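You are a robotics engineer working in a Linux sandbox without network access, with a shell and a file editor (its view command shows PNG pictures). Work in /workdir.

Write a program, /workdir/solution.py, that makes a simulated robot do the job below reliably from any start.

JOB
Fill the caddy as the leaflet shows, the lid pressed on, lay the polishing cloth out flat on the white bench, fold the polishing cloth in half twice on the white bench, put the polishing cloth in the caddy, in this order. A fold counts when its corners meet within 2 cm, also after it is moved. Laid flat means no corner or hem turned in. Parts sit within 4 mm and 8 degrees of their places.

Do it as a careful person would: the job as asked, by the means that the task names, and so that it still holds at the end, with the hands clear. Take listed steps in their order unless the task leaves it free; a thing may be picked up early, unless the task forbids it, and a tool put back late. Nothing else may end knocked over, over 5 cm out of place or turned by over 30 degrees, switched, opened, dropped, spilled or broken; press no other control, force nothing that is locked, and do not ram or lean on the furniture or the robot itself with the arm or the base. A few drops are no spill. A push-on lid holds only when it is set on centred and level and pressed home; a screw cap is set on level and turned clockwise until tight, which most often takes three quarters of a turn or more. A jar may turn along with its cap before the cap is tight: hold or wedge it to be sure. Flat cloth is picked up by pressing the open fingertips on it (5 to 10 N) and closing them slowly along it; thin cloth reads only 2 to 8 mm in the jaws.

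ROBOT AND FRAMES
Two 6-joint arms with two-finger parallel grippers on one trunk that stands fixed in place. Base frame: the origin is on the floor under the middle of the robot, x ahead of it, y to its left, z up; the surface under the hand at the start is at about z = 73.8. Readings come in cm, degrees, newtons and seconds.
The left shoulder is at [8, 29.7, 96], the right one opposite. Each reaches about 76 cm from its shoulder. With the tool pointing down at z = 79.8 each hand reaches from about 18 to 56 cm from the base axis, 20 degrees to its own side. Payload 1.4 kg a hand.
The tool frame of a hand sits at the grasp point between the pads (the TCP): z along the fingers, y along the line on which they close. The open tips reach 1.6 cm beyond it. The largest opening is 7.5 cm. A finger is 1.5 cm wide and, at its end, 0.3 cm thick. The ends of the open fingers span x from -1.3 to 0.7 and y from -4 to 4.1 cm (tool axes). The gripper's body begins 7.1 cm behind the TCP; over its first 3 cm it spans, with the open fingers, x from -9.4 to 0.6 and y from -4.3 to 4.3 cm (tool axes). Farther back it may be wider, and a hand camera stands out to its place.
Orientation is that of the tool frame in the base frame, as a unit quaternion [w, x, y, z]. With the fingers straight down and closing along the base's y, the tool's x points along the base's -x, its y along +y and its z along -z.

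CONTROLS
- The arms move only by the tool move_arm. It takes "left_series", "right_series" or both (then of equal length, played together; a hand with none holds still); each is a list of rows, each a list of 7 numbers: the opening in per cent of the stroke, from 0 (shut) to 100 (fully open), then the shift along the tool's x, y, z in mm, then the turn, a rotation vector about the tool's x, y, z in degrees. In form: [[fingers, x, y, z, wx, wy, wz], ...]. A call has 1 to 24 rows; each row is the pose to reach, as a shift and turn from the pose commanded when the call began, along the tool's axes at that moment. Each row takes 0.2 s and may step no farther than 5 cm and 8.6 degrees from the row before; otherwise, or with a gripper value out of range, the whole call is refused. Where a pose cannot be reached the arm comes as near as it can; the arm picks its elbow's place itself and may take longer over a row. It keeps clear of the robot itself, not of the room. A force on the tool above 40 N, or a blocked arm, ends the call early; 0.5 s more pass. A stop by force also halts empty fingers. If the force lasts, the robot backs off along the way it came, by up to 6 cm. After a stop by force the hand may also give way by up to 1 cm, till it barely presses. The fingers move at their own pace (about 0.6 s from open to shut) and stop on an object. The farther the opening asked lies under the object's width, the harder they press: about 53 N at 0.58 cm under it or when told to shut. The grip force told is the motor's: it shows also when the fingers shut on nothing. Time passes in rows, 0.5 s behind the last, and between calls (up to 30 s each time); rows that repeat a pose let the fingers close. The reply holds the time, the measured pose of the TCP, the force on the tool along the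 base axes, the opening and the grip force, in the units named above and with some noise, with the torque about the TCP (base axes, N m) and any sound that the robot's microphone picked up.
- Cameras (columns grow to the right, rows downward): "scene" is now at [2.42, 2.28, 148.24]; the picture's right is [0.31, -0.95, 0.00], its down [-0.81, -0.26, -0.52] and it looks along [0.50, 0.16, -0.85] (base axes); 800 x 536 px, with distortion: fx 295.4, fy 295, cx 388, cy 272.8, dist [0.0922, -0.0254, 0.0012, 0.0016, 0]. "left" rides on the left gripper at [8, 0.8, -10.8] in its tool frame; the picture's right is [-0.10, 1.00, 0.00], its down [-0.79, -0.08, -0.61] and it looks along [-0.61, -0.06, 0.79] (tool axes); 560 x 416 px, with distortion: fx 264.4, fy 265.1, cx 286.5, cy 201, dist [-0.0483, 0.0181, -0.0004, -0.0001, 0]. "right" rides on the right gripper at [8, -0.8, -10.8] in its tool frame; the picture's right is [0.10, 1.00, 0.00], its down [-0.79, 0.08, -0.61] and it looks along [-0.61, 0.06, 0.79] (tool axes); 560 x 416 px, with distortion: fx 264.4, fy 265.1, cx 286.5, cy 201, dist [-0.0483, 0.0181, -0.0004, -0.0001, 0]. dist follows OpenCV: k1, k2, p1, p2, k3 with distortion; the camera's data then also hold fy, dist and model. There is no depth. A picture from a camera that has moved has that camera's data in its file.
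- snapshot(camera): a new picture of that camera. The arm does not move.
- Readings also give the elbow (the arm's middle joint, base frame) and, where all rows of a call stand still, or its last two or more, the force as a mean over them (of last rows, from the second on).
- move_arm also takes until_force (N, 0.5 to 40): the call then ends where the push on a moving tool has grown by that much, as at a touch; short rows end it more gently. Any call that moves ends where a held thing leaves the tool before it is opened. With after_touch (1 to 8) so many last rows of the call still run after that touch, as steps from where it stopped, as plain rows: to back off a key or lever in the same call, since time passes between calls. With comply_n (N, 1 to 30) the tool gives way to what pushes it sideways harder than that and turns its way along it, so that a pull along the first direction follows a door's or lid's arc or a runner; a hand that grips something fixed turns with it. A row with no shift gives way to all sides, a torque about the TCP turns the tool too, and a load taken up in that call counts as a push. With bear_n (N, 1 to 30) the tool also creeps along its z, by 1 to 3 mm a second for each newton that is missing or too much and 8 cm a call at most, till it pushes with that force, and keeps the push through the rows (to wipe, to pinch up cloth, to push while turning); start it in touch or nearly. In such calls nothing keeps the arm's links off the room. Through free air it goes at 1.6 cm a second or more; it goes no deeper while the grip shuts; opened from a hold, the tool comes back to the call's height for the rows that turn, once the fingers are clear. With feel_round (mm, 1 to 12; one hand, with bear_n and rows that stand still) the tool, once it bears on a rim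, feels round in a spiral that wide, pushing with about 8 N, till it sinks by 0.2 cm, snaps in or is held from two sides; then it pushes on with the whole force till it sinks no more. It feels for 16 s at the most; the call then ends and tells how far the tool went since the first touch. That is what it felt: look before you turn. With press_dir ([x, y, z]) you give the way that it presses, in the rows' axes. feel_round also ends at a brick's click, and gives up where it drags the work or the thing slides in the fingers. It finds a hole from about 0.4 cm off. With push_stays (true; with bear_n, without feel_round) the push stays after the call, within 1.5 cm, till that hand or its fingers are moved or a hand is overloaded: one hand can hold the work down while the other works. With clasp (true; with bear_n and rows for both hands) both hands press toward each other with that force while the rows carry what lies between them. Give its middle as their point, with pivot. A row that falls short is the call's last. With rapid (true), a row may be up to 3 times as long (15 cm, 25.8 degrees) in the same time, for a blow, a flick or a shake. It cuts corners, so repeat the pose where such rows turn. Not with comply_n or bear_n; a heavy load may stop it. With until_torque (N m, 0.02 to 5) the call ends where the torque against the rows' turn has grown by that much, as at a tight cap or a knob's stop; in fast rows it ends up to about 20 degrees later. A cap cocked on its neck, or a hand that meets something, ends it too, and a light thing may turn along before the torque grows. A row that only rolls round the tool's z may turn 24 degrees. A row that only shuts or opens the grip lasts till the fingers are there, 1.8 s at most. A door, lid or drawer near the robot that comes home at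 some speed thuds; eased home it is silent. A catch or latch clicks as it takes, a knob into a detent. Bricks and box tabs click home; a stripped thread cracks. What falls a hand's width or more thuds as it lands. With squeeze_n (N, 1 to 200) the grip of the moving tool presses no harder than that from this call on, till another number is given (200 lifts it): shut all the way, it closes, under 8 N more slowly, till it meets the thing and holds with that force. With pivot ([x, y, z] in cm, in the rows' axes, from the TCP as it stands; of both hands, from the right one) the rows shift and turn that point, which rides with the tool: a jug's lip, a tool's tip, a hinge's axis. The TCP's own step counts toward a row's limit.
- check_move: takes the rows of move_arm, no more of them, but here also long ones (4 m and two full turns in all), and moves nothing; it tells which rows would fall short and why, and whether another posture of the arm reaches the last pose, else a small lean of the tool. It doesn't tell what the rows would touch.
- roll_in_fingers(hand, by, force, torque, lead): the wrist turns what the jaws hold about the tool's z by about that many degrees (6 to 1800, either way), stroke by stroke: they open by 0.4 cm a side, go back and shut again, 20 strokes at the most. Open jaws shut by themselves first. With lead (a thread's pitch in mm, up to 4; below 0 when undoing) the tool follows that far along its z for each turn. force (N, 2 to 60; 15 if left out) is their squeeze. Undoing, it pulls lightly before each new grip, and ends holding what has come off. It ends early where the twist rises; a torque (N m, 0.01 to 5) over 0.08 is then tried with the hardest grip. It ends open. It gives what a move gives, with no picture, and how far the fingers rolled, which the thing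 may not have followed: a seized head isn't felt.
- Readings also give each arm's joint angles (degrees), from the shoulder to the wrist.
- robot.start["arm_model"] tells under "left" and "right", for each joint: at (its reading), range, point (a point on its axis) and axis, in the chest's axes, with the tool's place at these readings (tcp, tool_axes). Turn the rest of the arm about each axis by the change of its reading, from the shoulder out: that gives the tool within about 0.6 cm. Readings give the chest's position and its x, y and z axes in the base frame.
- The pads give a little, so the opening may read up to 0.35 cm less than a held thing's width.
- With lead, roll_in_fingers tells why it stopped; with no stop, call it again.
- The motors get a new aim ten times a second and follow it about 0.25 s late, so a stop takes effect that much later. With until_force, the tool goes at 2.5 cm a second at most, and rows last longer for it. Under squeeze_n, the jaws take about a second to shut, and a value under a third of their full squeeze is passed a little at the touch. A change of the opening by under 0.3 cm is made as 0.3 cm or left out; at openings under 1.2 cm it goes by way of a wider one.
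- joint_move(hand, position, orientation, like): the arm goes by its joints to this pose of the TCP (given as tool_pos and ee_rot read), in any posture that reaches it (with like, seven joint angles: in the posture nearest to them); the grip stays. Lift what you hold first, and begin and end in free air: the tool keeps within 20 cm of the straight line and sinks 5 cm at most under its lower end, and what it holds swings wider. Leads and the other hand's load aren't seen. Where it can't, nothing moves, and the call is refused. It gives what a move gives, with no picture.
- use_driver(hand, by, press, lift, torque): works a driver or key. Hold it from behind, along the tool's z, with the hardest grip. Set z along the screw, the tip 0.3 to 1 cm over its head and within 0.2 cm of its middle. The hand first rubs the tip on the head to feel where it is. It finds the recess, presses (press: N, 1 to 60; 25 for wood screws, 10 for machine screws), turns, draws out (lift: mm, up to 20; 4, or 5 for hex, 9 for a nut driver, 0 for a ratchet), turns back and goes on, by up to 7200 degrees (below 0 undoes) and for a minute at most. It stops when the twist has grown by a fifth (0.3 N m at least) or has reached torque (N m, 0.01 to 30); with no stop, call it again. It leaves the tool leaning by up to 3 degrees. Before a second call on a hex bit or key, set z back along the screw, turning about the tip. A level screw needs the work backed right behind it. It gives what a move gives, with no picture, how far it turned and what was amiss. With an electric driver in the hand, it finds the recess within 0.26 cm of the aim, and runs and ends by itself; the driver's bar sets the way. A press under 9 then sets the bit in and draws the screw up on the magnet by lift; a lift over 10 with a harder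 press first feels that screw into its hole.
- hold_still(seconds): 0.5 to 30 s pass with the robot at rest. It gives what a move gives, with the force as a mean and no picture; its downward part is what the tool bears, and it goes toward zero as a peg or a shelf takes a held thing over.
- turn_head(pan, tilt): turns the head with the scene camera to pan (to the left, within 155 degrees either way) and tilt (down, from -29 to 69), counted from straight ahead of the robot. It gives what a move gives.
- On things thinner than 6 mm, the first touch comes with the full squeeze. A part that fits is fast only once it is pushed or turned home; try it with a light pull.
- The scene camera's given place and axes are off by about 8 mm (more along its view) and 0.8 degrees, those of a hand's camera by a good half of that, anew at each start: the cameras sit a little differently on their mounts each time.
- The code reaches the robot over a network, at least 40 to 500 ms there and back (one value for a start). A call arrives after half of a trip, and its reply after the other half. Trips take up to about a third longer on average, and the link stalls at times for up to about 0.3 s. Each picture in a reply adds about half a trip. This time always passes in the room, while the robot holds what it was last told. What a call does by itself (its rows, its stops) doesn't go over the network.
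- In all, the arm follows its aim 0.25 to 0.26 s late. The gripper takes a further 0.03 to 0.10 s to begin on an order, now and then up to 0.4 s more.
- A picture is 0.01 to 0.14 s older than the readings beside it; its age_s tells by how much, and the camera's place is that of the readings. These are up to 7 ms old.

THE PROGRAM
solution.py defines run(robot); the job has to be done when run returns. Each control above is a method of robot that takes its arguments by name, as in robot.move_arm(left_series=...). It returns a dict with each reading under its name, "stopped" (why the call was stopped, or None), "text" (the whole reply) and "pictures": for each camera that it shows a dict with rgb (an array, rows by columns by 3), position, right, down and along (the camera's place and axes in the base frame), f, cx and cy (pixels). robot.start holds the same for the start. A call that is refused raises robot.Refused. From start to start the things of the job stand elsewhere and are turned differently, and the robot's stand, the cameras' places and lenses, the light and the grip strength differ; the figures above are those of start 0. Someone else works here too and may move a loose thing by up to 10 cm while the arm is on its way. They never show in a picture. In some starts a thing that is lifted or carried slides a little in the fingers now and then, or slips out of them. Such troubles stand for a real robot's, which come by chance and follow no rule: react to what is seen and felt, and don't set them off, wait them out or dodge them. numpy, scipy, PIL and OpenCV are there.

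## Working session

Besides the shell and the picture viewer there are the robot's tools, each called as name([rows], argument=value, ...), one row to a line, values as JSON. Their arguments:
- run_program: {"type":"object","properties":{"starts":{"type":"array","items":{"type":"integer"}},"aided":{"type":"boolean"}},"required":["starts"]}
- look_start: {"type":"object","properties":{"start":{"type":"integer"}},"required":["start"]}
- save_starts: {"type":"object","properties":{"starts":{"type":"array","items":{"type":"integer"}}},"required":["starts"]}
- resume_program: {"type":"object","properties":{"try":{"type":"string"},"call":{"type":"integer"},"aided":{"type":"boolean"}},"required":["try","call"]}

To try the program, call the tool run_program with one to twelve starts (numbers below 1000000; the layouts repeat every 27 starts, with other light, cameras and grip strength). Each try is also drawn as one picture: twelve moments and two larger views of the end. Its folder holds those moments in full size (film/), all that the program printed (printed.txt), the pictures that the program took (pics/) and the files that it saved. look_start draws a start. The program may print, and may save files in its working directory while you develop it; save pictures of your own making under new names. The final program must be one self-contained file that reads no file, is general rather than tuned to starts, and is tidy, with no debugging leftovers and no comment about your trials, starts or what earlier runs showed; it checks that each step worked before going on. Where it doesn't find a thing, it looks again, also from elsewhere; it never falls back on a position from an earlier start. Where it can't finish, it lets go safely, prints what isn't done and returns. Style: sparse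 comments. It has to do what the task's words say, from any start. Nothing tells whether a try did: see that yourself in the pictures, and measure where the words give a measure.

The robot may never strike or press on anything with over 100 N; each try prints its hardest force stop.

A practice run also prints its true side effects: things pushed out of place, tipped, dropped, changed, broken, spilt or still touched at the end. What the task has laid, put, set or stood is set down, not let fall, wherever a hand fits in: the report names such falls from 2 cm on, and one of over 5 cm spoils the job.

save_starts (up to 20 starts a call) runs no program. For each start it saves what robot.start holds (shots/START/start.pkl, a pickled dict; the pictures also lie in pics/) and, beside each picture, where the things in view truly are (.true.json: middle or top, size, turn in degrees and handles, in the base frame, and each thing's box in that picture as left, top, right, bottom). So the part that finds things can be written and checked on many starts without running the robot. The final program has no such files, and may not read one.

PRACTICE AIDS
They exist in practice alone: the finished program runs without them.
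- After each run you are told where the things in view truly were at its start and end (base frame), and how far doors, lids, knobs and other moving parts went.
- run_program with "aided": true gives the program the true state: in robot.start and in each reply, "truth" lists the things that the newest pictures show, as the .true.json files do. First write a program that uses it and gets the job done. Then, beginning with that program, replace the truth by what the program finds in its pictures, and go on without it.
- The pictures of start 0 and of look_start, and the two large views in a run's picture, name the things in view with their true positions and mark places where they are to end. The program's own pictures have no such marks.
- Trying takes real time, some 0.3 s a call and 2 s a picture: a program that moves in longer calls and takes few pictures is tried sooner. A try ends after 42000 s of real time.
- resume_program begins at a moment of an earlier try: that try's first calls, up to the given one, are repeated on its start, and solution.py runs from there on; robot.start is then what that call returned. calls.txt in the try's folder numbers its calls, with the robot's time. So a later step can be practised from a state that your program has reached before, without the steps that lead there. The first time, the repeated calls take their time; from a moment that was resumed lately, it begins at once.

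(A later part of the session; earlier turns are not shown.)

```bash
cd /workdir/dev; cat hands.py job.py
```

```text
# ---------------------------------------------------------------- pinching and carrying cloth

PINCH_TILTS = (0, 12, -12, 24, 35, -24, 46, -35)
LEAST_GAP = 0.07
MARGIN = 1.1
BANK = 50
WIDE = 7.0
FARTHEST = 80
BENCH_FRICTION = 1.1


def lowest_tip(R):
    """From the TCP to where the shut fingers would touch the bench."""
    tips = FINGER_OUTLINE[2:5] * [1, 0, 1] @ R.T
    weight = np.exp((tips[:, 2].min() - tips[:, 2]) / 0.25)
    return np.r_[(weight @ tips / weight.sum())[:2], tips[:, 2].min()]


def stance_at(point, azimuth, tilt=0.0, bank=0.0):
    return np.r_[point, azimuth, tilt, bank]


def moved(stance, shift):
    return np.r_[stance[:3] + shift, stance[3:]]


def banked(stance, bank):
    return np.r_[stance[:5], bank]


def gone_along(stance, corner, found):
    """The stance, gone along with a corner to where that was found."""
    offset = stance[:3] - corner.point
    point = found.at(offset @ corner.along, offset @ corner.inward)
    return np.r_[point[:2], stance[2], stance[3] + wrap(heading(found.inward) - heading(corner.inward)), stance[4:]]


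def drawn_back(stance):
    """From where the hand's camera has the spot in view."""
    return moved(stance, (UP - toward(stance[3]) * np.tan(np.radians(max(stance[4], 0)))) * 5.5)


def withdrawn(stance, outward):
    return moved(stance, outward * 3.8 + UP * 2.0) * [1, 1, 1, 1, 1, 0.7]


def drag_at(corner):
    """The force with which a fingertip sweeps toward a corner, for each newton that it presses."""
    return BENCH_FRICTION * unit(0.27 * corner.inward - corner.along) - UP


class Sweep(namedtuple("Sweep", "start end aside bite bank short low thickness dislike width pointed hand tilt", defaults=[None, False, None, 0])):
    """A grip that leaves no kink: the lower finger slides along a hem, toward a corner, and gradually under it."""

    def stance(self, corner, along, inward, height, bank):
        point = corner.at(along, inward, height)
        ahead = heading(point - arm_root(self.hand))
        return stance_at(point, ahead + wrap(heading(corner.along) - ahead), self.tilt, bank * corner.spin)

    def opened(self, corner, along, inward, height, bank, gap=WIDE):
        """With the tip of the lower finger at this place."""
        slope = np.radians(bank)
        return self.stance(corner, along, inward + np.cos(slope) * gap / 2, height + np.sin(slope) * (gap / 2 + 0.3), bank)

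    def watching(self, corner):
        return self.stance(corner, *((4, -1) if self.width else (-1, 0)), 0, 0)

    def closing(self, corner, gap):
        rise = 1 - 0.7 * gap / WIDE
        return self.opened(corner.pointed() if self.pointed else corner, self.aside,
                           self.bite * np.sqrt(1 + self.pointed) + 0.3 * rise, rise, self.bank, gap)

    def course(self, corner, bank=15, shares=(0, 0.12, 0.42, 0.75, 1)):
        way = [self.opened(corner, self.start + share * (self.end - self.start), np.interp(share, (0.05, 1), (-0.5, self.bite)),
                           np.interp(share, (0.75, 1), (0, 0.2)), np.interp(share, (0.45, 0.95), (bank, self.bank))) for share in shares]
        return way + [self.closing(corner, WIDE)]

    def holding(self, corner, back, rise, bank):
        """With the held hem over a corner's hem, or some way inward of it and higher."""
        return self.stance(corner.pointed() if self.pointed else corner, self.aside, self.short + back, self.low + rise, bank)


class Pincher(Packer):
    """Works with stances: the fingertips' place, then the tool's azimuth, tilt and bank."""

    def __init__(self, robot):
        super().__init__(robot)
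        self.stance, self.wary = {}, 0.0

    def clash(self, between):
        return 0.4 * max(0, 4 + self.wary - between) ** 2 if between > 1.5 else np.inf

    def reach(self, hand, stance):
        """Joint readings for a stance, and how far the fingers have to lean outward to get there."""
        ahead = heading(stance[:3] - arm_root(hand))
        axes = rot_z(np.clip(stance[3] - ahead, -118, 118)) @ rot_x(stance[5]) @ tool_axes(0, stance[4])

        def leaning(lean):
            R = rot_z(ahead) @ rot_y(-lean) @ axes
            T = pose(R, stance[:3] - lowest_tip(R))
            q = self.solve(hand, T, False)
            slack = np.minimum(q - JOINT_MIN, JOINT_MAX - q)[1:5].min()
            return q, 0.0 if slack > 2.5 else 0.01 + norm((self.world.tool(hand, q) - T)[:3, 3])

        misses = {}
        for lean in range(0, 100, 8):
            q, misses[lean] = leaning(lean)
            if not misses[lean]:
                for less in (4, 2, 1) if lean else ():
                    nearer, miss = leaning(lean - less)
                    q, lean = (q, lean) if miss else (nearer, lean - less)
                return q, lean
        lean = min(misses, key=misses.get)
        return leaning(lean)[0], lean if misses[lean] < 0.1 else np.inf

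    def tips(self, hand):
        tool = self.tool(hand)
        return tool[:3, 3] + lowest_tip(tool[:3, :3])

    def eased(self, hand, stance):
        """The stance, banked away from the robot so that it needs less of a lean."""
        away, best = np.sign(left_of(toward(stance[3])) @ (stance[:3] - arm_root(hand))), (np.inf, stance)
        for change in range(0, 64, 4):
            if change < best[0]:
                trial = banked(stance, stance[5] + away * change)
                best = min(best, (change + 2.5 * self.reach(hand, trial)[1], trial), key=by_score)
        return best[1]

    def strain(self, hand, way, exact):
        """How awkward it is for an arm to pass through these stances, the first ones with no lean. Also gives its balls."""
        qs, cost, inward = [], 0.0, np.sign(way[-1][5]) * left_of(toward(way[-1][3]))
        for stance in [*way, withdrawn(way[-1], -inward)]:
            q, lean = self.reach(hand, stance)
            low = stance[2] < self.world.level + 3.5
            twisted = max(abs(stance[3] - heading(stance[:3] - arm_root(hand))), abs(q[5]) + 2, 100) - 100
            if np.isinf(lean) or (low and twisted > 23) or (len(qs) < exact and lean > 3):
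                return np.inf, None
            qs.append(q)
            cost += (lean / (35 if low else 200)) ** 2 + (twisted / (25 if low else 60)) ** 2
        if way[-1][5]:
            fingers = fk(hand, qs[-2])[:3, 2]
            cost += (max(0, abs(way[-1][5]) - np.degrees(np.arctan2(fingers @ inward, -fingers[2]))) / 12) ** 1.5
        room = self.room(hand, qs, 1.5 if way[-1][5] else 4.0, skip=[OTHER[hand], "cloth"]).min()
        if exact > 1:
            room = min(room, *self.room(hand, qs[:exact], WIDE, skip=[OTHER[hand], "cloth"]))
            cost += self.reach(hand, way[-1])[1] / 5
        if exact:
            hovering = self.reach(hand, drawn_back(way[0]))[0]
            cost += 3 * max(0, -self.room(hand, [hovering], 4.0, skip=[OTHER[hand], "cloth"])[0])
        return (cost + 6 * max(0, 1 + self.wary / 2 - room), [arm_balls(hand, q) for q in qs]) if room > 0.2 else (np.inf, None)

    def choose(self, ways, leeway, pinching=True, flip=0.0, passing=()):
        """Turns each hand within the leeway, and tilts it, so that its way can be gone. Gives (cost, ways)."""
        found = {}
        for hand, way in ways.items():
            way, found[hand] = np.array(way), []
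            if norm((way[:, :3] - arm_root(hand)) * LEVEL).max() > FARTHEST:
                return np.inf, None
            roll = way[0, 3] - heading(way[0, :3] - arm_root(hand))
            trials = [(2 * (off / leeway) ** 2 + ((tilt - way[0, 4]) / 45) ** 2 + flip * turn / 180 + (BANK - bank) / 9, off, turn, tilt, bank)
                      for off in np.linspace(-leeway, leeway, 9 if leeway > 30 else 5) for turn in (0, 180)[:1 + pinching]
                      for tilt in PINCH_TILTS for bank in (BANK, 40, 30, 15)[:4 if way[-1, 5] else 1]]
            for cost, off, turn, tilt, bank in sorted(trials):
                azimuths = way[:, 3] + (wrap(roll + off + turn) - roll if pinching else off)
                banks = np.r_[way[0, 5], np.clip(way[1:, 5], -bank, bank)] * (-1 if turn else 1)
                trial = np.c_[way[:, :3], azimuths, [tilt] * len(way), banks]
                strain, balls = self.strain(hand, trial, pinching)
                strain += max([self.clash(apart(balls[0], other)) for other in passing if balls], default=0)
                if strain < np.inf:
                    found[hand].append((cost + strain, {hand: trial}, balls))
                if len(found[hand]) >= (4 if passing else 16 * len(ways)):
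                    break
            if not found[hand]:
                return np.inf, None
        if len(ways) == 1:
            return min(found[hand], key=by_score)[:2]
        best = (np.inf, None)
        for a, b in sorted(itertools.product(*found.values()), key=lambda pair: pair[0][0] + pair[1][0]):
            if a[0] + b[0] < best[0]:
                best = min(best, (a[0] + b[0] + self.clash(min(map(apart, a[2], b[2]))), {**a[1], **b[1]}), key=by_score)
        return best

    def carry(self, ways, step=2.0, free=False):
        """Takes the hands together through their stances."""
        rows = {hand: [] for hand in ways}
        for goals in zip(*ways.values()):
            changes = np.array([goal - self.stance[hand] for hand, goal in zip(ways, goals)])
            count = int(max(norm(changes[:, :3]).max() / step, np.abs(changes[:, 3:]).max() / 6)) + 1
            for hand, goal in zip(ways, goals):
                between = np.linspace(self.stance[hand], goal, count + 1)[1:]
                rows[hand] += [(self.reach(hand, stance)[0], self.grip[hand]) for stance in between]
                self.stance[hand] = goal
        for hand, series in rows.items() if free else []:
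            before, (last, grip) = series[-2][0] if len(series) > 1 else self.q[hand], series.pop()
            series += [(before + share * (last - before), grip) for share in (0.45, 0.8, 1)]
        for _ in range(3):
            why = self.follow(rows, free)
            if not why or "left the tool" not in why:
                break
            done = np.argmin(sum(norm(np.array([q for q, _ in rows[hand]]) - self.q[hand]) for hand in ways))
            rows = {hand: series[done:] for hand, series in rows.items()}
        for hand in ways if why else []:
            self.stance[hand] = np.r_[self.tips(hand), self.stance[hand][3:]]
        return why

    def hover(self, hand, stance, opening):
        self.stance[hand] = drawn_back(stance)
        if self.travel(hand, self.reach(hand, self.stance[hand])[0], opening):
            self.wary = min(self.wary + 1.5, 4.5)
            raise Slip(f"the {hand} hand didn't get to the cloth")

    def touch(self, hand, stance, force):
        """Sets the fingertips down and presses on."""
        self.carry({hand: [moved(stance, UP * 3), moved(stance, UP * 1.4)]}, 1.2, free=True)
        dbg("touch", self, hand, self.tips(hand) - self.stance[hand][:3])
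        if norm((self.tips(hand) - stance[:3]) * LEVEL) > 0.2:
            self.carry({hand: [moved(stance, UP * 1.1)]}, free=True)
        self.carry({hand: [stance]}, 0.5)
        for _ in range(3):
            q = self.reach(hand, stance)[0]
            self.play({hand: [(self.pushing(hand, q, -UP * force), self.grip[hand])] * 2})
            sunk = stance[2] - self.tips(hand)[2]
            if sunk < 0.2:
                break
            stance = moved(stance, -UP * sunk)
        dbg("touch", self, hand, self.tips(hand) - self.stance[hand][:3])

    def bear(self, rows, force, **options):
        """Presses on through each hand's rows of (stance, opening)."""
        return self.play({hand: [(self.pushing(hand, self.reach(hand, stance)[0], -UP * force), gap) for stance, gap in series]
                          for hand, series in rows.items()}, **options)

    def pinch(self, stances, inward, grip):
        """The outer finger pushes the cloth's edge up against the inner one; then the jaws shut in the air."""
        def closing(stance, gap):
            return moved(stance, inward * (opening - gap) / 2)

        opening = grip.bite + MARGIN
        for hand, stance in stances.items():
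            self.touch(hand, stance, grip.force)
        for gap in np.linspace(opening, grip.half, 5)[1:]:
            for _ in range(3):
                if not self.bear({hand: [(closing(stance, gap), gap)] * 2 for hand, stance in stances.items()}, grip.force, squeeze_n=8):
                    break
        dbg("half", self, stances)
        stances = {hand: closing(stance, grip.half) for hand, stance in stances.items()}
        self.stance.update(stances)
        self.carry({hand: [moved(stance, (UP + inward * 0.75) * grip.lift)] for hand, stance in stances.items()}, 1.0)
        self.play({hand: [(self.order[hand], 0.0)] * 2 for hand in stances})
        self.carry({hand: [moved(stance, UP * 2 + inward * 1.5)] for hand, stance in stances.items()}, 1.0)
        dbg("pinch", self, stances)

    def climbed(self, hand):
        """How much of the lower finger's end the cloth hides."""
        view, tool, run = self.look(hand), self.tool(hand), np.arange(0, 3.5, 0.1)
        pad = np.c_[0.6 + 0 * run, -np.sign(tool[2, 1]) * (WIDE / 2 + 0.05 + 0.08 * run), 1.55 - run]
        return 0.1 * np.sum(sample(yellowness(view), view.project(apply(tool, pad))) > 0.3)

    def wedging(self, grip, corner):
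        """Near 1, the drag bends the arm down as much as the bench bends it up, and the fingertip jams."""
        q = self.reach(grip.hand, grip.course(corner)[3])[0]
        rise = jacobian(grip.hand, q)[2]
        return 1 + (rise @ self.give(grip.hand, q, drag_at(corner))) / (rise @ self.give(grip.hand, q, UP))

    def sweep(self, grip, corner, bank, press, least):
        hand, start = grip.hand, grip.course(corner, bank)[0]
        self.grip[hand] = WIDE
        self.touch(hand, start, 4)
        corner = corner.shifted(UP * (self.tips(hand)[2] - start[2]))
        shares = np.linspace(0, 1, 22)
        *stroke, end = grip.course(corner, bank, shares)
        push = np.outer(np.interp(shares, (0.75, 1), (press, 0)), drag_at(corner))
        if self.follow({hand: [(self.reach(hand, stance)[0], WIDE) for stance in stroke]}, False, {hand: push}):
            return
        self.stance[hand] = stroke[-1]
        self.carry({hand: [end]}, 0.5)
        climbed = self.climbed(hand)
        dbg("tell", self, "under", hand, corner)
        if climbed >= least:
            self.follow({hand: [(self.reach(hand, grip.closing(corner, gap))[0], gap) for gap in np.linspace(WIDE, 1, 13)]}, False)
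            self.stance[hand] = grip.closing(corner, 0)
            self.follow({hand: [(self.reach(hand, self.stance[hand])[0], 0.0)] * 3}, False, squeeze_n=8)
            self.jaws(hand, 0.0)
        dbg("sweep", self, hand, bank, self.gap(hand), float(climbed))

    def has_cloth(self, hand):
        return self.grip[hand] == 0 and self.gap(hand) > LEAST_GAP

    def let_go(self, hands, outward, opening=4.0):
        """Opens the jaws and draws them off the cloth's edge."""
        self.play({hand: [(self.order[hand], opening)] * 2 for hand in hands})
        ends = {hand: withdrawn(self.stance[hand], outward) for hand in hands}
        self.carry({hand: [end, np.r_[moved(end, UP * 5 - outward * 2)[:5], 0]] for hand, end in ends.items()}, 1.0)

    def make_way(self, ways):
        for hand, way in ways.items() if len(ways) == 1 else []:
            self.park([OTHER[hand]], passing=[self.reach(hand, stance)[0] for stance in way])


# ---------------------------------------------------------------- the job

def run(robot):
    rig = Folder(robot)
    undone = list(PARTS) + ["cloth"]
    try:
        rig.find_room()
        for hand in HANDS:
            rig.calibrate(hand)
        for name in PARTS:
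            rig.fit(name)
            dbg("stage", rig, name)
            undone.remove(name)
        rig.pack_cloth()
        undone.remove("cloth")
    except (Trouble, robot.Refused) as trouble:
        print(f"Stopped, as {trouble}. Not packed: {', '.join(undone)}.")
        with contextlib.suppress(Trouble, robot.Refused):
            rig.unload()
            rig.put_down()
    if "bench" in rig.world.slot:
        rig.park()
    dbg("end", rig)
```

```bash
cd /workdir/dev; sed -n 288,440p cloth.py
```

```text
        def ending(corner, azimuth):
            return self.onto(Corner(corner.at(0, length), corner.along, -corner.inward), grip, azimuth, ((6, 3.5, 0.7), (0, 0, 1)))

        length = HANG[len(hands)] - 7
        width = self.span() + 2 * grip.aside if len(hands) == 2 else 12.0
        ways, corners = self.plan_trail(turns, range(-6, 9, 3), (length / 2, width / 2), grip, ending)
        self.settle(ways)
        self.carry({hand: way[1:] for hand, way in ways.items()})
        self.let_go(hands, corners[hands[0]].inward)
        return {hand: way[-1, :3] for hand, way in ways.items()}

    def spread(self, outline, luck):
        """Lifts the cloth by one or two tips and lays it down again, more open and with its other side up."""
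        hold, ways = self.best_hold(outline, luck)
        by_hem = isinstance(hold.get("left"), Corner)
        squares = {hand: 0.6 if by_hem else tip.square for hand, tip in hold.items()}
        self.released = [(tip.point, 0.0) for tip in hold.values()]
        if by_hem:
            self.take_hem(ways, hold)
        for hand in [] if by_hem else sorted(hold, key=lambda hand: -squares[hand]):
            self.take_tip(hand, ways[hand][0], hold[hand])
        self.carry({hand: way[1:3] for hand, way in ways.items()})
        if len(hold) == 2:
            self.stretch()
        hands = [hand for hand in hold if self.has_cloth(hand)]
        if not hands:
            raise Slip("the cloth has slipped")
        self.park([hand for hand in hold if hand not in hands])
        if len(hands) == 2 and outline.area > 0.45 * CLOTH_SIDE ** 2:
            a, b = hold["left"].point, hold["right"].point
            behind = (outline.points.mean(0) - a) @ left_of(a - b) > 0
            ends = self.lay(hands, [180 * behind], HEM if by_hem else TIP)
        else:
            ends = self.lay(hands, range(0, 360, 180 if len(hands) == 2 else 30), TIP)
        self.released = [(ends[hand], squares[hand]) for hand in hands]

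    def skim(self, hand, stance, outward):
        """Opens the jaws on the cloth: one finger pins it, while the other skims outward over it."""
        self.touch(hand, stance, 6)
        self.play({hand: [(self.pushing(hand, self.reach(hand, moved(self.stance[hand], outward * 0.6 * gap))[0], -UP * 6), gap)
                          for gap in np.linspace(self.grip[hand], STROKE, 12)[1:]]})
        self.stance[hand] = moved(stance, outward * 0.6 * STROKE)
        self.carry({hand: [moved(self.stance[hand], UP * 4), drawn_back(stance)]})

    def smooth(self, corner, lack):
        """Looks closely at a corner and strokes it open if need be."""
        start = stance_at(self.grounded(corner.point + corner.diagonal * 5), heading(corner.diagonal) + 90)
        cost, ways = min((self.choose({hand: [start]}, 28, flip=0.5) for hand in HANDS), key=by_score)
        dbg("lay", self, cost, ways)
        if not ways:
            return
        (hand, (start,)), = ways.items()
        start[5] = -3 * np.sign(left_of(toward(start[3])) @ corner.diagonal)
        outward = np.sign(start[5]) * left_of(toward(start[3]))
        self.make_way(ways)
        self.hover(hand, start, 0.5)
        for run, aside in ((min(2.4 * lack + 2, 8.5), 0), (5, 0.5), (4.5, -0.5)) if lack > TURNED_IN else ((4.5, 0),):
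            outline = self.close_look(hand, corner.point)
            found = outline.corner(corner) or corner
            dbg("corner", self, outline, corner, found); dbg("lack", self, float(outline.lack(found)))
            if not 0.7 < outline.lack(found) < lack + 2:
                break
            start[:3] = self.grounded(found.at(0.7 + aside, 0.7 - aside) - outward * (run - 1))
            self.skim(hand, start, outward)
            self.jaws(hand, 0.5)

    def shove(self, ways):
        """Presses the open fingers on the cloth and slides it along."""
        self.make_way(ways)
        rows, pushes = {}, {}
        for hand, way in ways.items():
            self.hover(hand, way[0], STROKE)
        for hand, way in ways.items():
            self.touch(hand, way[0], 4)
            rise, run = UP * (self.tips(hand)[2] - way[0, 2]), way[-1, :3] - way[0, :3]
            rows[hand] = [(self.reach(hand, moved(stance, rise))[0], STROKE) for stance in np.linspace(way[0], way[-1], 36)]
            pushes[hand], self.stance[hand] = 3 * run / max(norm(run), 3) - 4 * UP, way[-1]
        self.follow(rows, False, pushes)
        dbg("shoved", self, [self.tips(hand) - way[-1, :3] for hand, way in ways.items()])
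        self.carry({hand: [drawn_back(way[-1])] for hand, way in ways.items()})

    def slide(self, start, goal, spots):
        """Slides the cloth to another pose, with the hands on a spot and its mirror image. Gives whether they could."""
        trials = [{hand: np.linspace(*[stance_at(self.grounded(apply(T, [x, y * SIDE[hand], 0])), heading(T[:3, 0])) for T in (start, goal)], 3)
                   for hand in HANDS} for x, y in spots]
        cost, ways = min((self.choose(trial, 80, flip=2) for trial in trials), key=by_score)
        dbg("lay", self, cost, ways); dbg("align", self, float(heading(start[:3, 0]) - heading(goal[:3, 0])), start[:2, 3] - goal[:2, 3])
        if ways:
            self.shove(ways)
        return bool(ways)

    def slide_to_site(self, outline):
        """Draws the spread cloth onto the site by its leading side, if it is easier to fold there. Gives its outline."""
        hems, site = outline.hems(), self.site
        if self.plan_first(hems)[0] < self.plan_first(square_hems(site, CLOTH_SIDE))[0] + 2.5:
            return outline
        turn = wrap(heading(hems[0][0].along) - heading(site[:3, 0]), 90)
        start = pose(rot_z(turn) @ site[:3, :3], outline.quad().mean(0))
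        lead = np.clip(4 * (inv(start) @ site)[0, 3], -9, 9)
        return self.see_cloth() if self.slide(start, site, [(lead, 9.5), (0.85 * lead, 8)]) else outline

    def slide_strip(self, outline, cost):
        """Slides the once folded cloth to where the second fold has most leeway. Gives whether it did."""
        def rate(T):
            return self.crowding(apply(T, rim)) + self.plan_second(hems_of(apply(T, quad)), T[:3, 0], self.onward)[0]

        start = pose(rot_z(heading(-outline.hem(self.sides[0])[0].inward)), outline.quad().mean(0))
        quad, rim = apply(inv(start), outline.quad()), apply(inv(start), outline.points[::8])
        moves = list(itertools.product((-3, 0, 3, 6), range(-9, 10, 3), (-12, 0, 12)))
        goals = [start @ pose(rot_z(turn), [x, y, 0]) for x, y, turn in moves]
        costs = np.minimum([rate(goal) for goal in goals], 30)
        best = np.argmin(costs + ndimage.uniform_filter(costs.reshape(4, 7, 3)).ravel() + norm(np.divide(moves, (5, 5, 12))))
        return costs[best] < min(cost, 30) - 4 and self.slide(start, goals[best], [(0, 9)])

    def tidy(self, outline):
        outline = self.slide_to_site(outline)
        blunt = [corner for corner, _ in outline.hems() if outline.lack(corner) > 0.45]
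        for corner in blunt:
            self.smooth(corner, outline.lack(corner))
        return self.see_cloth() if blunt else outline

    # Planning the folds

    def grips_on(self, grip, corner, onward=lambda grip: []):
        """The tilts at which a hand can sweep a hem and go on, as (cost, grip, the arm's balls on the way)."""
        for cost, tilt in zip(grip.dislike, (0, 12, 24)):
            grip = grip._replace(tilt=tilt)
            course = grip.course(corner)
            strain, balls = self.strain(grip.hand, course + onward(grip), len(course))
            if balls:
                yield cost + strain + max(0, 40 * self.wedging(grip, corner) - tilt) / 5, grip, balls

    def plan_pin(self, hand, point, corner, balls):
        """How a hand holds the cloth down while the other sweeps a hem. Gives (cost, stance)."""
        cost, ways = self.choose({hand: [stance_at(point + UP * 0.2, heading(-corner.inward), 24)]}, 80, flip=2, passing=balls[:6])
        return cost, ways and ways[hand][0]

    def plan_hem(self, holds, onward):
        """How the hands take a hem by its corners, one after the other. Gives (cost, the holds with their grips, the pin)."""
        def options(grip, hand, corner, *more):
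            return [(cost, (grip, corner, *more), balls)
                    for cost, grip, balls in self.grips_on(grip._replace(hand=hand), corner, lambda grip: onward(grip, corner, *more))]

        def pins(hand, corner, *_):
            for tilt in (12, 24, 36):
                stance = SINGLE._replace(hand=hand, tilt=tilt).stance(corner, 2, 6, 0, 0)
                cost, balls = self.strain(hand, [stance], 1)
                if balls:
                    yield cost + tilt / 100, stance, balls[0]

        best = (np.inf,)
        for first, second in (holds, holds[::-1]):
            firsts = options(SINGLE, *first)
```

```bash
cd /workdir/dev; cat outline.py; cat cdbg.py; cat lg; cat opt.py
```

```text
# ---------------------------------------------------------------- the cloth's outline

CLOTH_SIDE = 29.7
FOLDED = 14.4
LEVEL = np.array([1.0, 1.0, 0.0])


def left_of(v):
    return np.cross(UP, v)


def yellowness(view):
    r, g, b = cv2.split(view.smooth / view.white.astype(np.float32))
    return (np.minimum(r, g) - b) / (0.5 * (r + g) + 0.04)


class Vertex:
    """A tip of the outline; square tells how much it looks like a free corner of the cloth."""

    def __init__(self, index, point, inward, square):
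        self.index, self.point, self.inward, self.square = index, point, inward, square


class Corner:
    """A square corner, with the ways along one of its hems and inward from that hem."""

    def __init__(self, point, along, inward):
        self.point, self.along, self.inward = point, along, inward
        self.diagonal, self.spin = unit(along + inward), np.sign(left_of(along) @ inward)

    def at(self, along, inward, up=0.0):
        return self.point + self.along * along + self.inward * inward + UP * up

    def turned(self):
        return Corner(self.point, self.inward, self.along)

    def shifted(self, by):
        return Corner(self.point + by, self.along, self.inward)

    def swung(self, angle, pivot):
        R = rot_z(angle)
        return Corner(pivot + R @ (self.point - pivot), R @ self.along, R @ self.inward)

    def pointed(self):
        """With its diagonal as the way inward."""
        return self.swung(-45 * self.spin, self.point)


def hems_of(quad):
    """Each side's two corners, anticlockwise."""
    return [(Corner(a, unit(b - a), left_of(unit(b - a))), Corner(b, unit(a - b), left_of(unit(b - a))))
            for a, b in zip(quad, np.roll(quad, -1, 0))]


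def square_hems(T, side):
    return hems_of(apply(T, np.array([[-1, -1, 0], [1, -1, 0], [1, 1, 0], [-1, 1, 0]]) * side / 2))


def facing(hems):
    """Each corner with the one that it meets when the cloth is folded over from its hem."""
    return [list(zip(ends, mates[::-1])) for ends, mates in zip(hems, hems[2:] + hems[:2])]


class Outline:
    """The cloth's rim in one picture, laid onto a level plane; it runs anticlockwise."""

    CELL, STEP = 0.125, 0.25

    def __init__(self, view, plane, half, bare):
        self.plane, self.half = plane, np.array(half, float)
        grid = plane_grid(plane, half, self.CELL)
        px = view.project(grid)
        self.known = view.shows(px) & (apply(inv(view.T), grid)[..., 2] > 1) & (sample(np.float32(bare), px) > 0.5)
        rich = yellowness(view)
        rough = cloth_mask(view, bare & view.clear)
        full = np.median(rich[rough]) if rough.any() else 1.0
        near = cv2.dilate(np.uint8(rough), np.ones((5, 5), np.uint8))
        self.mask = ndimage.binary_fill_holes((sample(rich * near, px) > 0.42 * full) & self.known)
        shade = np.log(sample(np.float32(view.smooth[..., :2] / view.white[..., :2]).sum(2), px) + 0.05)
        self.relief = ndimage.gaussian_gradient_magnitude(shade, 1.5) / self.CELL
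        self.area = self.mask.sum() * self.CELL ** 2
        self.inside = cv2.distanceTransform(np.uint8(np.pad(self.known, 1)), cv2.DIST_L2, 3)[1:-1, 1:-1] * self.CELL
        rims = cv2.findContours(np.uint8(self.mask), cv2.RETR_EXTERNAL, cv2.CHAIN_APPROX_NONE)[0]
        self.rims = [self.trace(rim) for rim in sorted(rims, key=cv2.contourArea, reverse=True) if len(rim) > 50]
        self.points, self.seen = self.rims[0] if self.rims else (np.zeros((0, 3)), np.zeros(0, bool))

    def trace(self, rim):
        cells = rim[::-1 if cv2.contourArea(rim, True) > 0 else 1, 0, ::-1].astype(float)
        cells = ndimage.gaussian_filter1d(cells, 1.2, axis=0, mode="wrap")
        run = np.r_[0, np.cumsum(norm(np.diff(cells, axis=0)))] * self.CELL
        cells = np.column_stack([np.interp(np.arange(0, run[-1], self.STEP), run, c) for c in cells.T])
        return self.place(cells), sample(self.inside, cells[:, ::-1]) > 0.4

    def place(self, cells):
        return apply(self.plane, np.c_[cells * self.CELL - self.half, np.zeros(len(cells))])

    def cells(self, points):
        return ((apply(inv(self.plane), points)[..., :2] + self.half) / self.CELL)[..., ::-1]

    def share(self, points):
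        """How many of these points show, and how many of those show cloth, as shares."""
        px = self.cells(points)
        known = sample(self.inside, px) > 0.2
        return known.mean(), (sample(np.float32(self.mask), px) * known).sum() / max(known.sum(), 1)

    def stretch(self, index, first, last):
        return self.points[(index + np.arange(round(first / self.STEP), round(last / self.STEP) + 1)) % len(self.points)]

    def vertices(self):
        P, found = self.points, []
        legs = [unit(np.roll(P, -k * 10, 0) - P) for k in (1, -1)]
        bend = np.degrees(np.arctan2(np.cross(legs[0], legs[1])[:, 2], (legs[0] * legs[1]).sum(1))) % 360
        for i in np.flatnonzero((bend == ndimage.minimum_filter1d(bend, 17, mode="wrap")) & (bend < 145) & self.seen):
            ahead, behind = self.stretch(i, 0.75, 6), self.stretch(i, -6, -0.75)[::-1]
            ways = [unit(leg[-1] - leg[0]) for leg in (ahead, behind)]
            crooked = max(np.abs((leg - leg[0]) @ left_of(way)).max() for leg, way in zip((ahead, behind), ways))
            angle = np.degrees(np.arccos(ways[0] @ ways[1]))
            flaws = ((angle - 90) / 16) ** 2 + ((bend[i] - 94) / 18) ** 2 + (crooked / 0.4) ** 2
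            found.append(Vertex(i, P[i], unit(legs[0][i] + legs[1][i]), 1 / (1 + flaws)))
        return found

    def bulge(self, a, b):
        """How far the rim strays from the straight line between two vertices."""
        count = len(self.points)
        between = self.points[(a.index + np.linspace(0, wrap(b.index - a.index, count), 40).astype(int)) % count]
        return np.abs((between - a.point) @ left_of(unit(b.point - a.point))).max()

    def quad(self):
        """The corners, anticlockwise, of the four straight sides that fit the rim best."""
        P, normals, offsets = self.points, [], []
        way = unit(np.roll(P, -8, 0) - np.roll(P, 8, 0))
        yaw = np.degrees(np.angle(np.exp(4j * np.arctan2(way[:, 1], way[:, 0])).sum())) / 4
        for along in map(toward, yaw + np.arange(0, 360, 90)):
            x, y = (P[way @ along >= min(0.8, np.sort(way @ along)[-3])] @ axis for axis in (along, left_of(along)))
            slope, offset = 0.0, np.median(y)
            for scale in (1.0, 0.5, 0.3):
                slope, offset = np.polyfit(x, y, 1, w=1 / np.hypot(scale, y - slope * x - offset))
            normals.append((left_of(along) - slope * along)[:2])
            offsets.append(offset)
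        return np.array([np.r_[np.linalg.pinv([normals[k - 1], normals[k]]) @ [offsets[k - 1], offsets[k]], P[0, 2]] for k in range(4)])

    def hems(self):
        return hems_of(self.quad())

    def hem(self, side):
        return min(self.hems(), key=lambda ends: ends[0].inward @ side)

    def lack(self, corner):
        """How far the cloth stays behind a square corner, along its diagonal."""
        offsets = np.vstack([self.points] + [P for P, _ in self.rims[1:]]) - corner.point
        return (offsets[norm(offsets) < 10] @ corner.diagonal).min(initial=10)

    def stray(self, a, b):
        """How far the rim strays from the side between two corners, apart from its ends."""
        run, off = np.array([a.along, a.inward]) @ (self.points - a.point).T
        return np.abs(off[(run > 5.5) & (run < norm(a.point - b.point) - 5.5) & (off < 7)]).max(initial=0)

    def ruffle(self, a, b):
        """How much a ridge or edge shows along the inside of a side, as where the hem is turned in."""
        band = np.array([[a.at(run, off) for off in np.arange(1.2, 6, 0.2)] for run in np.linspace(3, norm(a.point - b.point) - 3, 30)])
        return np.median(sample(self.relief, self.cells(band)).max(1))

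    def flaw(self, sides):
        """Over 1 if this isn't the cloth halved once toward each of the sides, or spread out but for its corners."""
        hems = self.hems()
        wrong = [norm(a.point - b.point) - (FOLDED if any(abs(a.along @ side) > 0.7 for side in sides) else CLOTH_SIDE) for a, b in hems]
        lack, stray = max(self.lack(a) for a, _ in hems), max(self.stray(a, b) for a, b in hems)
        dbg("flaw", self, wrong, lack, stray)
        return max(np.abs(wrong).max() / 1.3, lack / (1.5 if sides else 3.6), stray / 1.3)

    def tip(self, point, inward, within=3.5):
        """The outermost seen point of the rim near this one, or None."""
        best = None
        for P, seen in self.rims:
            depth = (P - point) @ inward
            peak = depth == ndimage.minimum_filter1d(depth, 17, mode="wrap")
            for p in P[peak & ndimage.minimum_filter1d(seen, 3, mode="wrap") & (norm((P - point) * LEVEL) < within)]:
                best = p if best is None or norm(p - point) < norm(best - point) else best
        return best

    def corner(self, near, width=None):
        """Finds a square corner again by its hem and the edges that show at the hem's ends; or gives None."""
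        if not self.rims:
            return None
        P = np.vstack([P[seen] for P, seen in self.rims])
        N = np.vstack([left_of(unit(np.roll(P, -3, 0) - np.roll(P, 3, 0)))[seen] for P, seen in self.rims])
        for band in (6.0, 3.5, 2.0, 1.0, 0.6, 0.5):
            edges = [near, near.turned()] + ([Corner(near.at(width, 0), near.inward, -near.along)] if width else [])
            rows, misses = [np.diag([0.05, 0.05, 6.0])], [np.zeros(3)]
            for edge in edges:
                run, off = np.array([edge.along, edge.inward]) @ (P - edge.point).T
                on = (np.abs(off) < band) & (N @ edge.inward > 0.9) & (run > 1 - band)
                on &= run < (14 if not width else width if edge is near else 9)
                on &= on.sum() >= 5
                if edge is near and not on.any():
                    return None
                weight = np.interp(run[on], [1, 4, 8, 14], [0.2, 1, 1, 0.6]) / np.hypot(1, 3 * off[on] / band)
                weight /= 1 if edge.point is near.point else 2
                turn = left_of(P[on] - near.point) @ edge.inward
                rows.append(np.c_[np.tile(edge.inward[:2], (on.sum(), 1)), turn] * weight[:, None])
                misses.append(off[on] * weight)
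            dx, dy, turn = np.linalg.lstsq(np.vstack(rows), np.concatenate(misses), rcond=None)[0]
            near = Corner(near.point + [dx, dy, 0], *np.array([near.along, near.inward]) @ rot_z(np.degrees(turn)).T)
        return near


def _DL(rig, p):
    a = apply(inv(rig.bench), p); return np.round(np.stack([a[..., 0] + BENCH_HALF[0], BENCH_HALF[1] - a[..., 1], a[..., 2]], -1), 1)
def _corners(rig):
    c = _D.truth.get('polishing cloth')
    if not c or 'own_corners' not in c: return None
    return np.array(c['own_corners']) + apply(rig.world.place('caddy'), UP * 1.5) - _D.truth['caddy']['centre']
def _meet(P):
    if P is None: return ''
    D = spatial.distance.cdist(P, P)
    return 'MEET %s all %.1f xy %.1f' % (np.round(min([D[0, 1], D[2, 3]], [D[0, 3], D[1, 2]], key=max), 1), D.max(), spatial.distance.pdist(P[:, :2]).max())
def dbg_flaw(o, *m): o.measures = m
def dbg_cloth(rig, o, sides):
    v = _D.view; S = 6
    d, l = np.meshgrid(np.arange(47, -3, -1 / S), np.arange(-1, 64, 1 / S), indexing='ij')
    im = sample(v.rgb, v.project(apply(rig.bench, np.stack([d - BENCH_HALF[0], BENCH_HALF[1] - l, 0 * d], -1))))
    def px(p): a = _DL(rig, v.at_height(v.project(p), rig.world.level)); return np.array([int((a[1] + 1) * S), int((47 - a[0]) * S)])
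    for t in o.vertices(): cv2.putText(im, '%.0f' % (100 * t.square), tuple(px(t.point - t.inward * 2) + [-8, 4]), 0, 0.45, (255, 0, 0), 1)
    P = _corners(rig); f = o.flaw(sides)
    for k, p in enumerate(P if P is not None else []):
        cv2.circle(im, tuple(px(p)), 2, (0, 0, 255), -1); cv2.putText(im, str(k), tuple(px(p) + [3, -3]), 0, 0.4, (0, 0, 255), 1)
    dbg('image', rig, 'top', im)
    say('CLOTH', len(sides), 'area %.2f' % (o.area / CLOTH_SIDE ** 2), 'flaw', float(f), *[np.round(m, 1) for m in o.measures if f < 3], *(('open', _D.truth['polishing cloth']['lies_open'], np.round(P[:, 2] - rig.world.level, 1) if f < 3 else '', _meet(P) if sides else '') if P is not None else ()))
    if f < 1.5 or not getattr(_D, 'once', 0): _D.once = 1; dbg('stage', rig, 's%d' % _D.calls); _D.notes.pop()
    _D.notes.append('%s%.0f' % ('aFG'[len(sides)], 100 * o.area / CLOTH_SIDE ** 2))
    _D.n = getattr(_D, 'n', 0) + 1
    if _D.n > globals().get('MAXN', 99) or (globals().get('STRICT') and sides and f > 1): raise KeyError('enough')
def dbg_close(rig, v, o): o.view = v
def dbg_corner(rig, o, c, f):
    im = sample(o.view.rgb, o.view.project(plane_grid(o.plane, o.half, o.CELL)))
    def px(p): return tuple(np.round((apply(inv(o.plane), p)[:2] + o.half) / o.CELL).astype(int)[::-1].tolist())
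    cv2.circle(im, px(c.point), 2, (255, 0, 0), -1)
    for leg in (f.along, f.inward) if f else []: cv2.line(im, px(f.point), px(f.point + 6 * leg), (0, 0, 255), 1)
    P = _corners(rig); b = ''; A = np.array([c.along, c.inward, UP])
    if P is not None and f:
        low = P[P[:, 2] < rig.world.level + 2.5]; b = (f.point - low[np.argmin(norm((low - f.point) * LEVEL))]) if len(low) else np.zeros(3)
        _D.bias = {**getattr(_D, 'bias', {}), o.view.hand: b * LEVEL * (norm(b * LEVEL) < 2)}; b = np.round(A @ b, 1)
    say('  corner', f and np.round(A @ (f.point - c.point), 1)[:2], 'seen-true', b)
    cv2.imwrite('k%03d.jpg' % _D.calls, im[::-1, ::-1, ::-1])
def dbg_hold(rig, value, cost, hold): say('  hold', float(value), float(cost), *['%s %s %.2f' % (h[0], _DL(rig, t.point)[:2], getattr(t, 'square', 9)) for h, t in hold.items()])
def _ways(rig, ways): return ['%s %s>%s roll %.0f>%.0f tilt %d bank %d lean %s' % (h[0], *[_DL(rig, s[:3])[:2].round().astype(int) for s in w[[0, -1]]], *[s[3] - heading(s[:3] - arm_root(h)) for s in w[[0, -1]]], w[0, 4], w[-1, 5], rig.reach(h, w[-1])[1]) for h, w in (ways or {}).items()]
def dbg_lay(rig, cost, ways): say('  lay', float(cost), *_ways(rig, ways))
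def dbg_half(rig, S): _D.half = {h: '%.1f/%.0f' % (rig.gap(h), rig.state[h + '_finger_force']) for h in S}
def dbg_pinch(rig, S): say('  pinch', *['%s %s %.2f %s' % (h[0], _D.half[h], rig.gap(h), s[3:].round()) for h, s in S.items()], getattr(_D, 'level', ''))
def _fmt(v): return '[' + ' '.join('%.1f' % x for x in v) + ']'
def dbg_end(rig):
    rig.look(); say('END', _meet(_corners(rig))); _D.notes.append(_meet(_corners(rig)))
def dbg_tell(rig, tag, hand, c):
    if not globals().get('DOWN'): return
    v = _D.view if tag == 'under' else rig.look(hand); cv2.imwrite('m%03d.jpg' % _D.calls, v.rgb[40:380, 95:475, ::-1]); P = _corners(rig); A = np.array([c.along, c.inward, UP]); o = rig.grounded(c.point)
    if P is not None: say('T', hand[0], tag, '%.2f' % rig.gap(hand), 'tip', _fmt(A @ (rig.tips(hand) - o)), 'b %d l' % rig.stance[hand][5], rig.reach(hand, rig.stance[hand])[1], *['%d' % k + _fmt(A @ (p - o)) for k, p in enumerate(P) if norm((p - c.point) * LEVEL) < (17 if rig.sides else 9)], _meet(P) if tag == 'off' else '')
def dbg_site(rig, cost, T): say('SITE', float(cost), T[:2, 3].round(), round(heading(T[:3, 0])))
def _plan(p):
    if not p: return ''
    if isinstance(p[0], list): return ' '.join('%s t%d' % (g.hand[0], g.tilt) for g, c, m in p[0]) + ' pin t%d tow %d' % (p[1][4], p[2])
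    return '%s t%d a%.0f at %s in %d pin t%d' % (p[0].hand[0], p[0].tilt, p[0].aside, p[1].point[:2].astype(int), heading(p[1].inward), p[3][4])
def dbg_fold(rig, cost, p): say('FOLD', float(cost), _plan(p) if cost < 1e9 else '')
def dbg_lack(rig, lack):
    P = _corners(rig); say('  lack', lack, *(['D %.1f/%.1f z' % (norm((P[0] - P[2])[:2]), norm((P[1] - P[3])[:2])), _fmt(P[:, 2] - rig.world.level), np.argmin(norm(P - rig.tips(_D.view.hand)))] if P is not None else []))
def dbg_align(rig, turn, shift): say('  align', turn, np.round(shift, 1))
def dbg_shoved(rig, m): say('  shoved', *map(_fmt, m))
#!/bin/bash
# lg run start from to [exclude]
d=$(ls -d /workdir/runs/$(printf %03d $1)_start$2* | head -1)
awk -v a=$3 -v b=$4 '$1+0>=a&&$1+0<=b' $d/log.txt | grep -v "${5:-zzzz}" | cut -c1-${6:-130} | tr -s ' '

MAXN = 18; DOWN = 1; LIMIT = 3600
```

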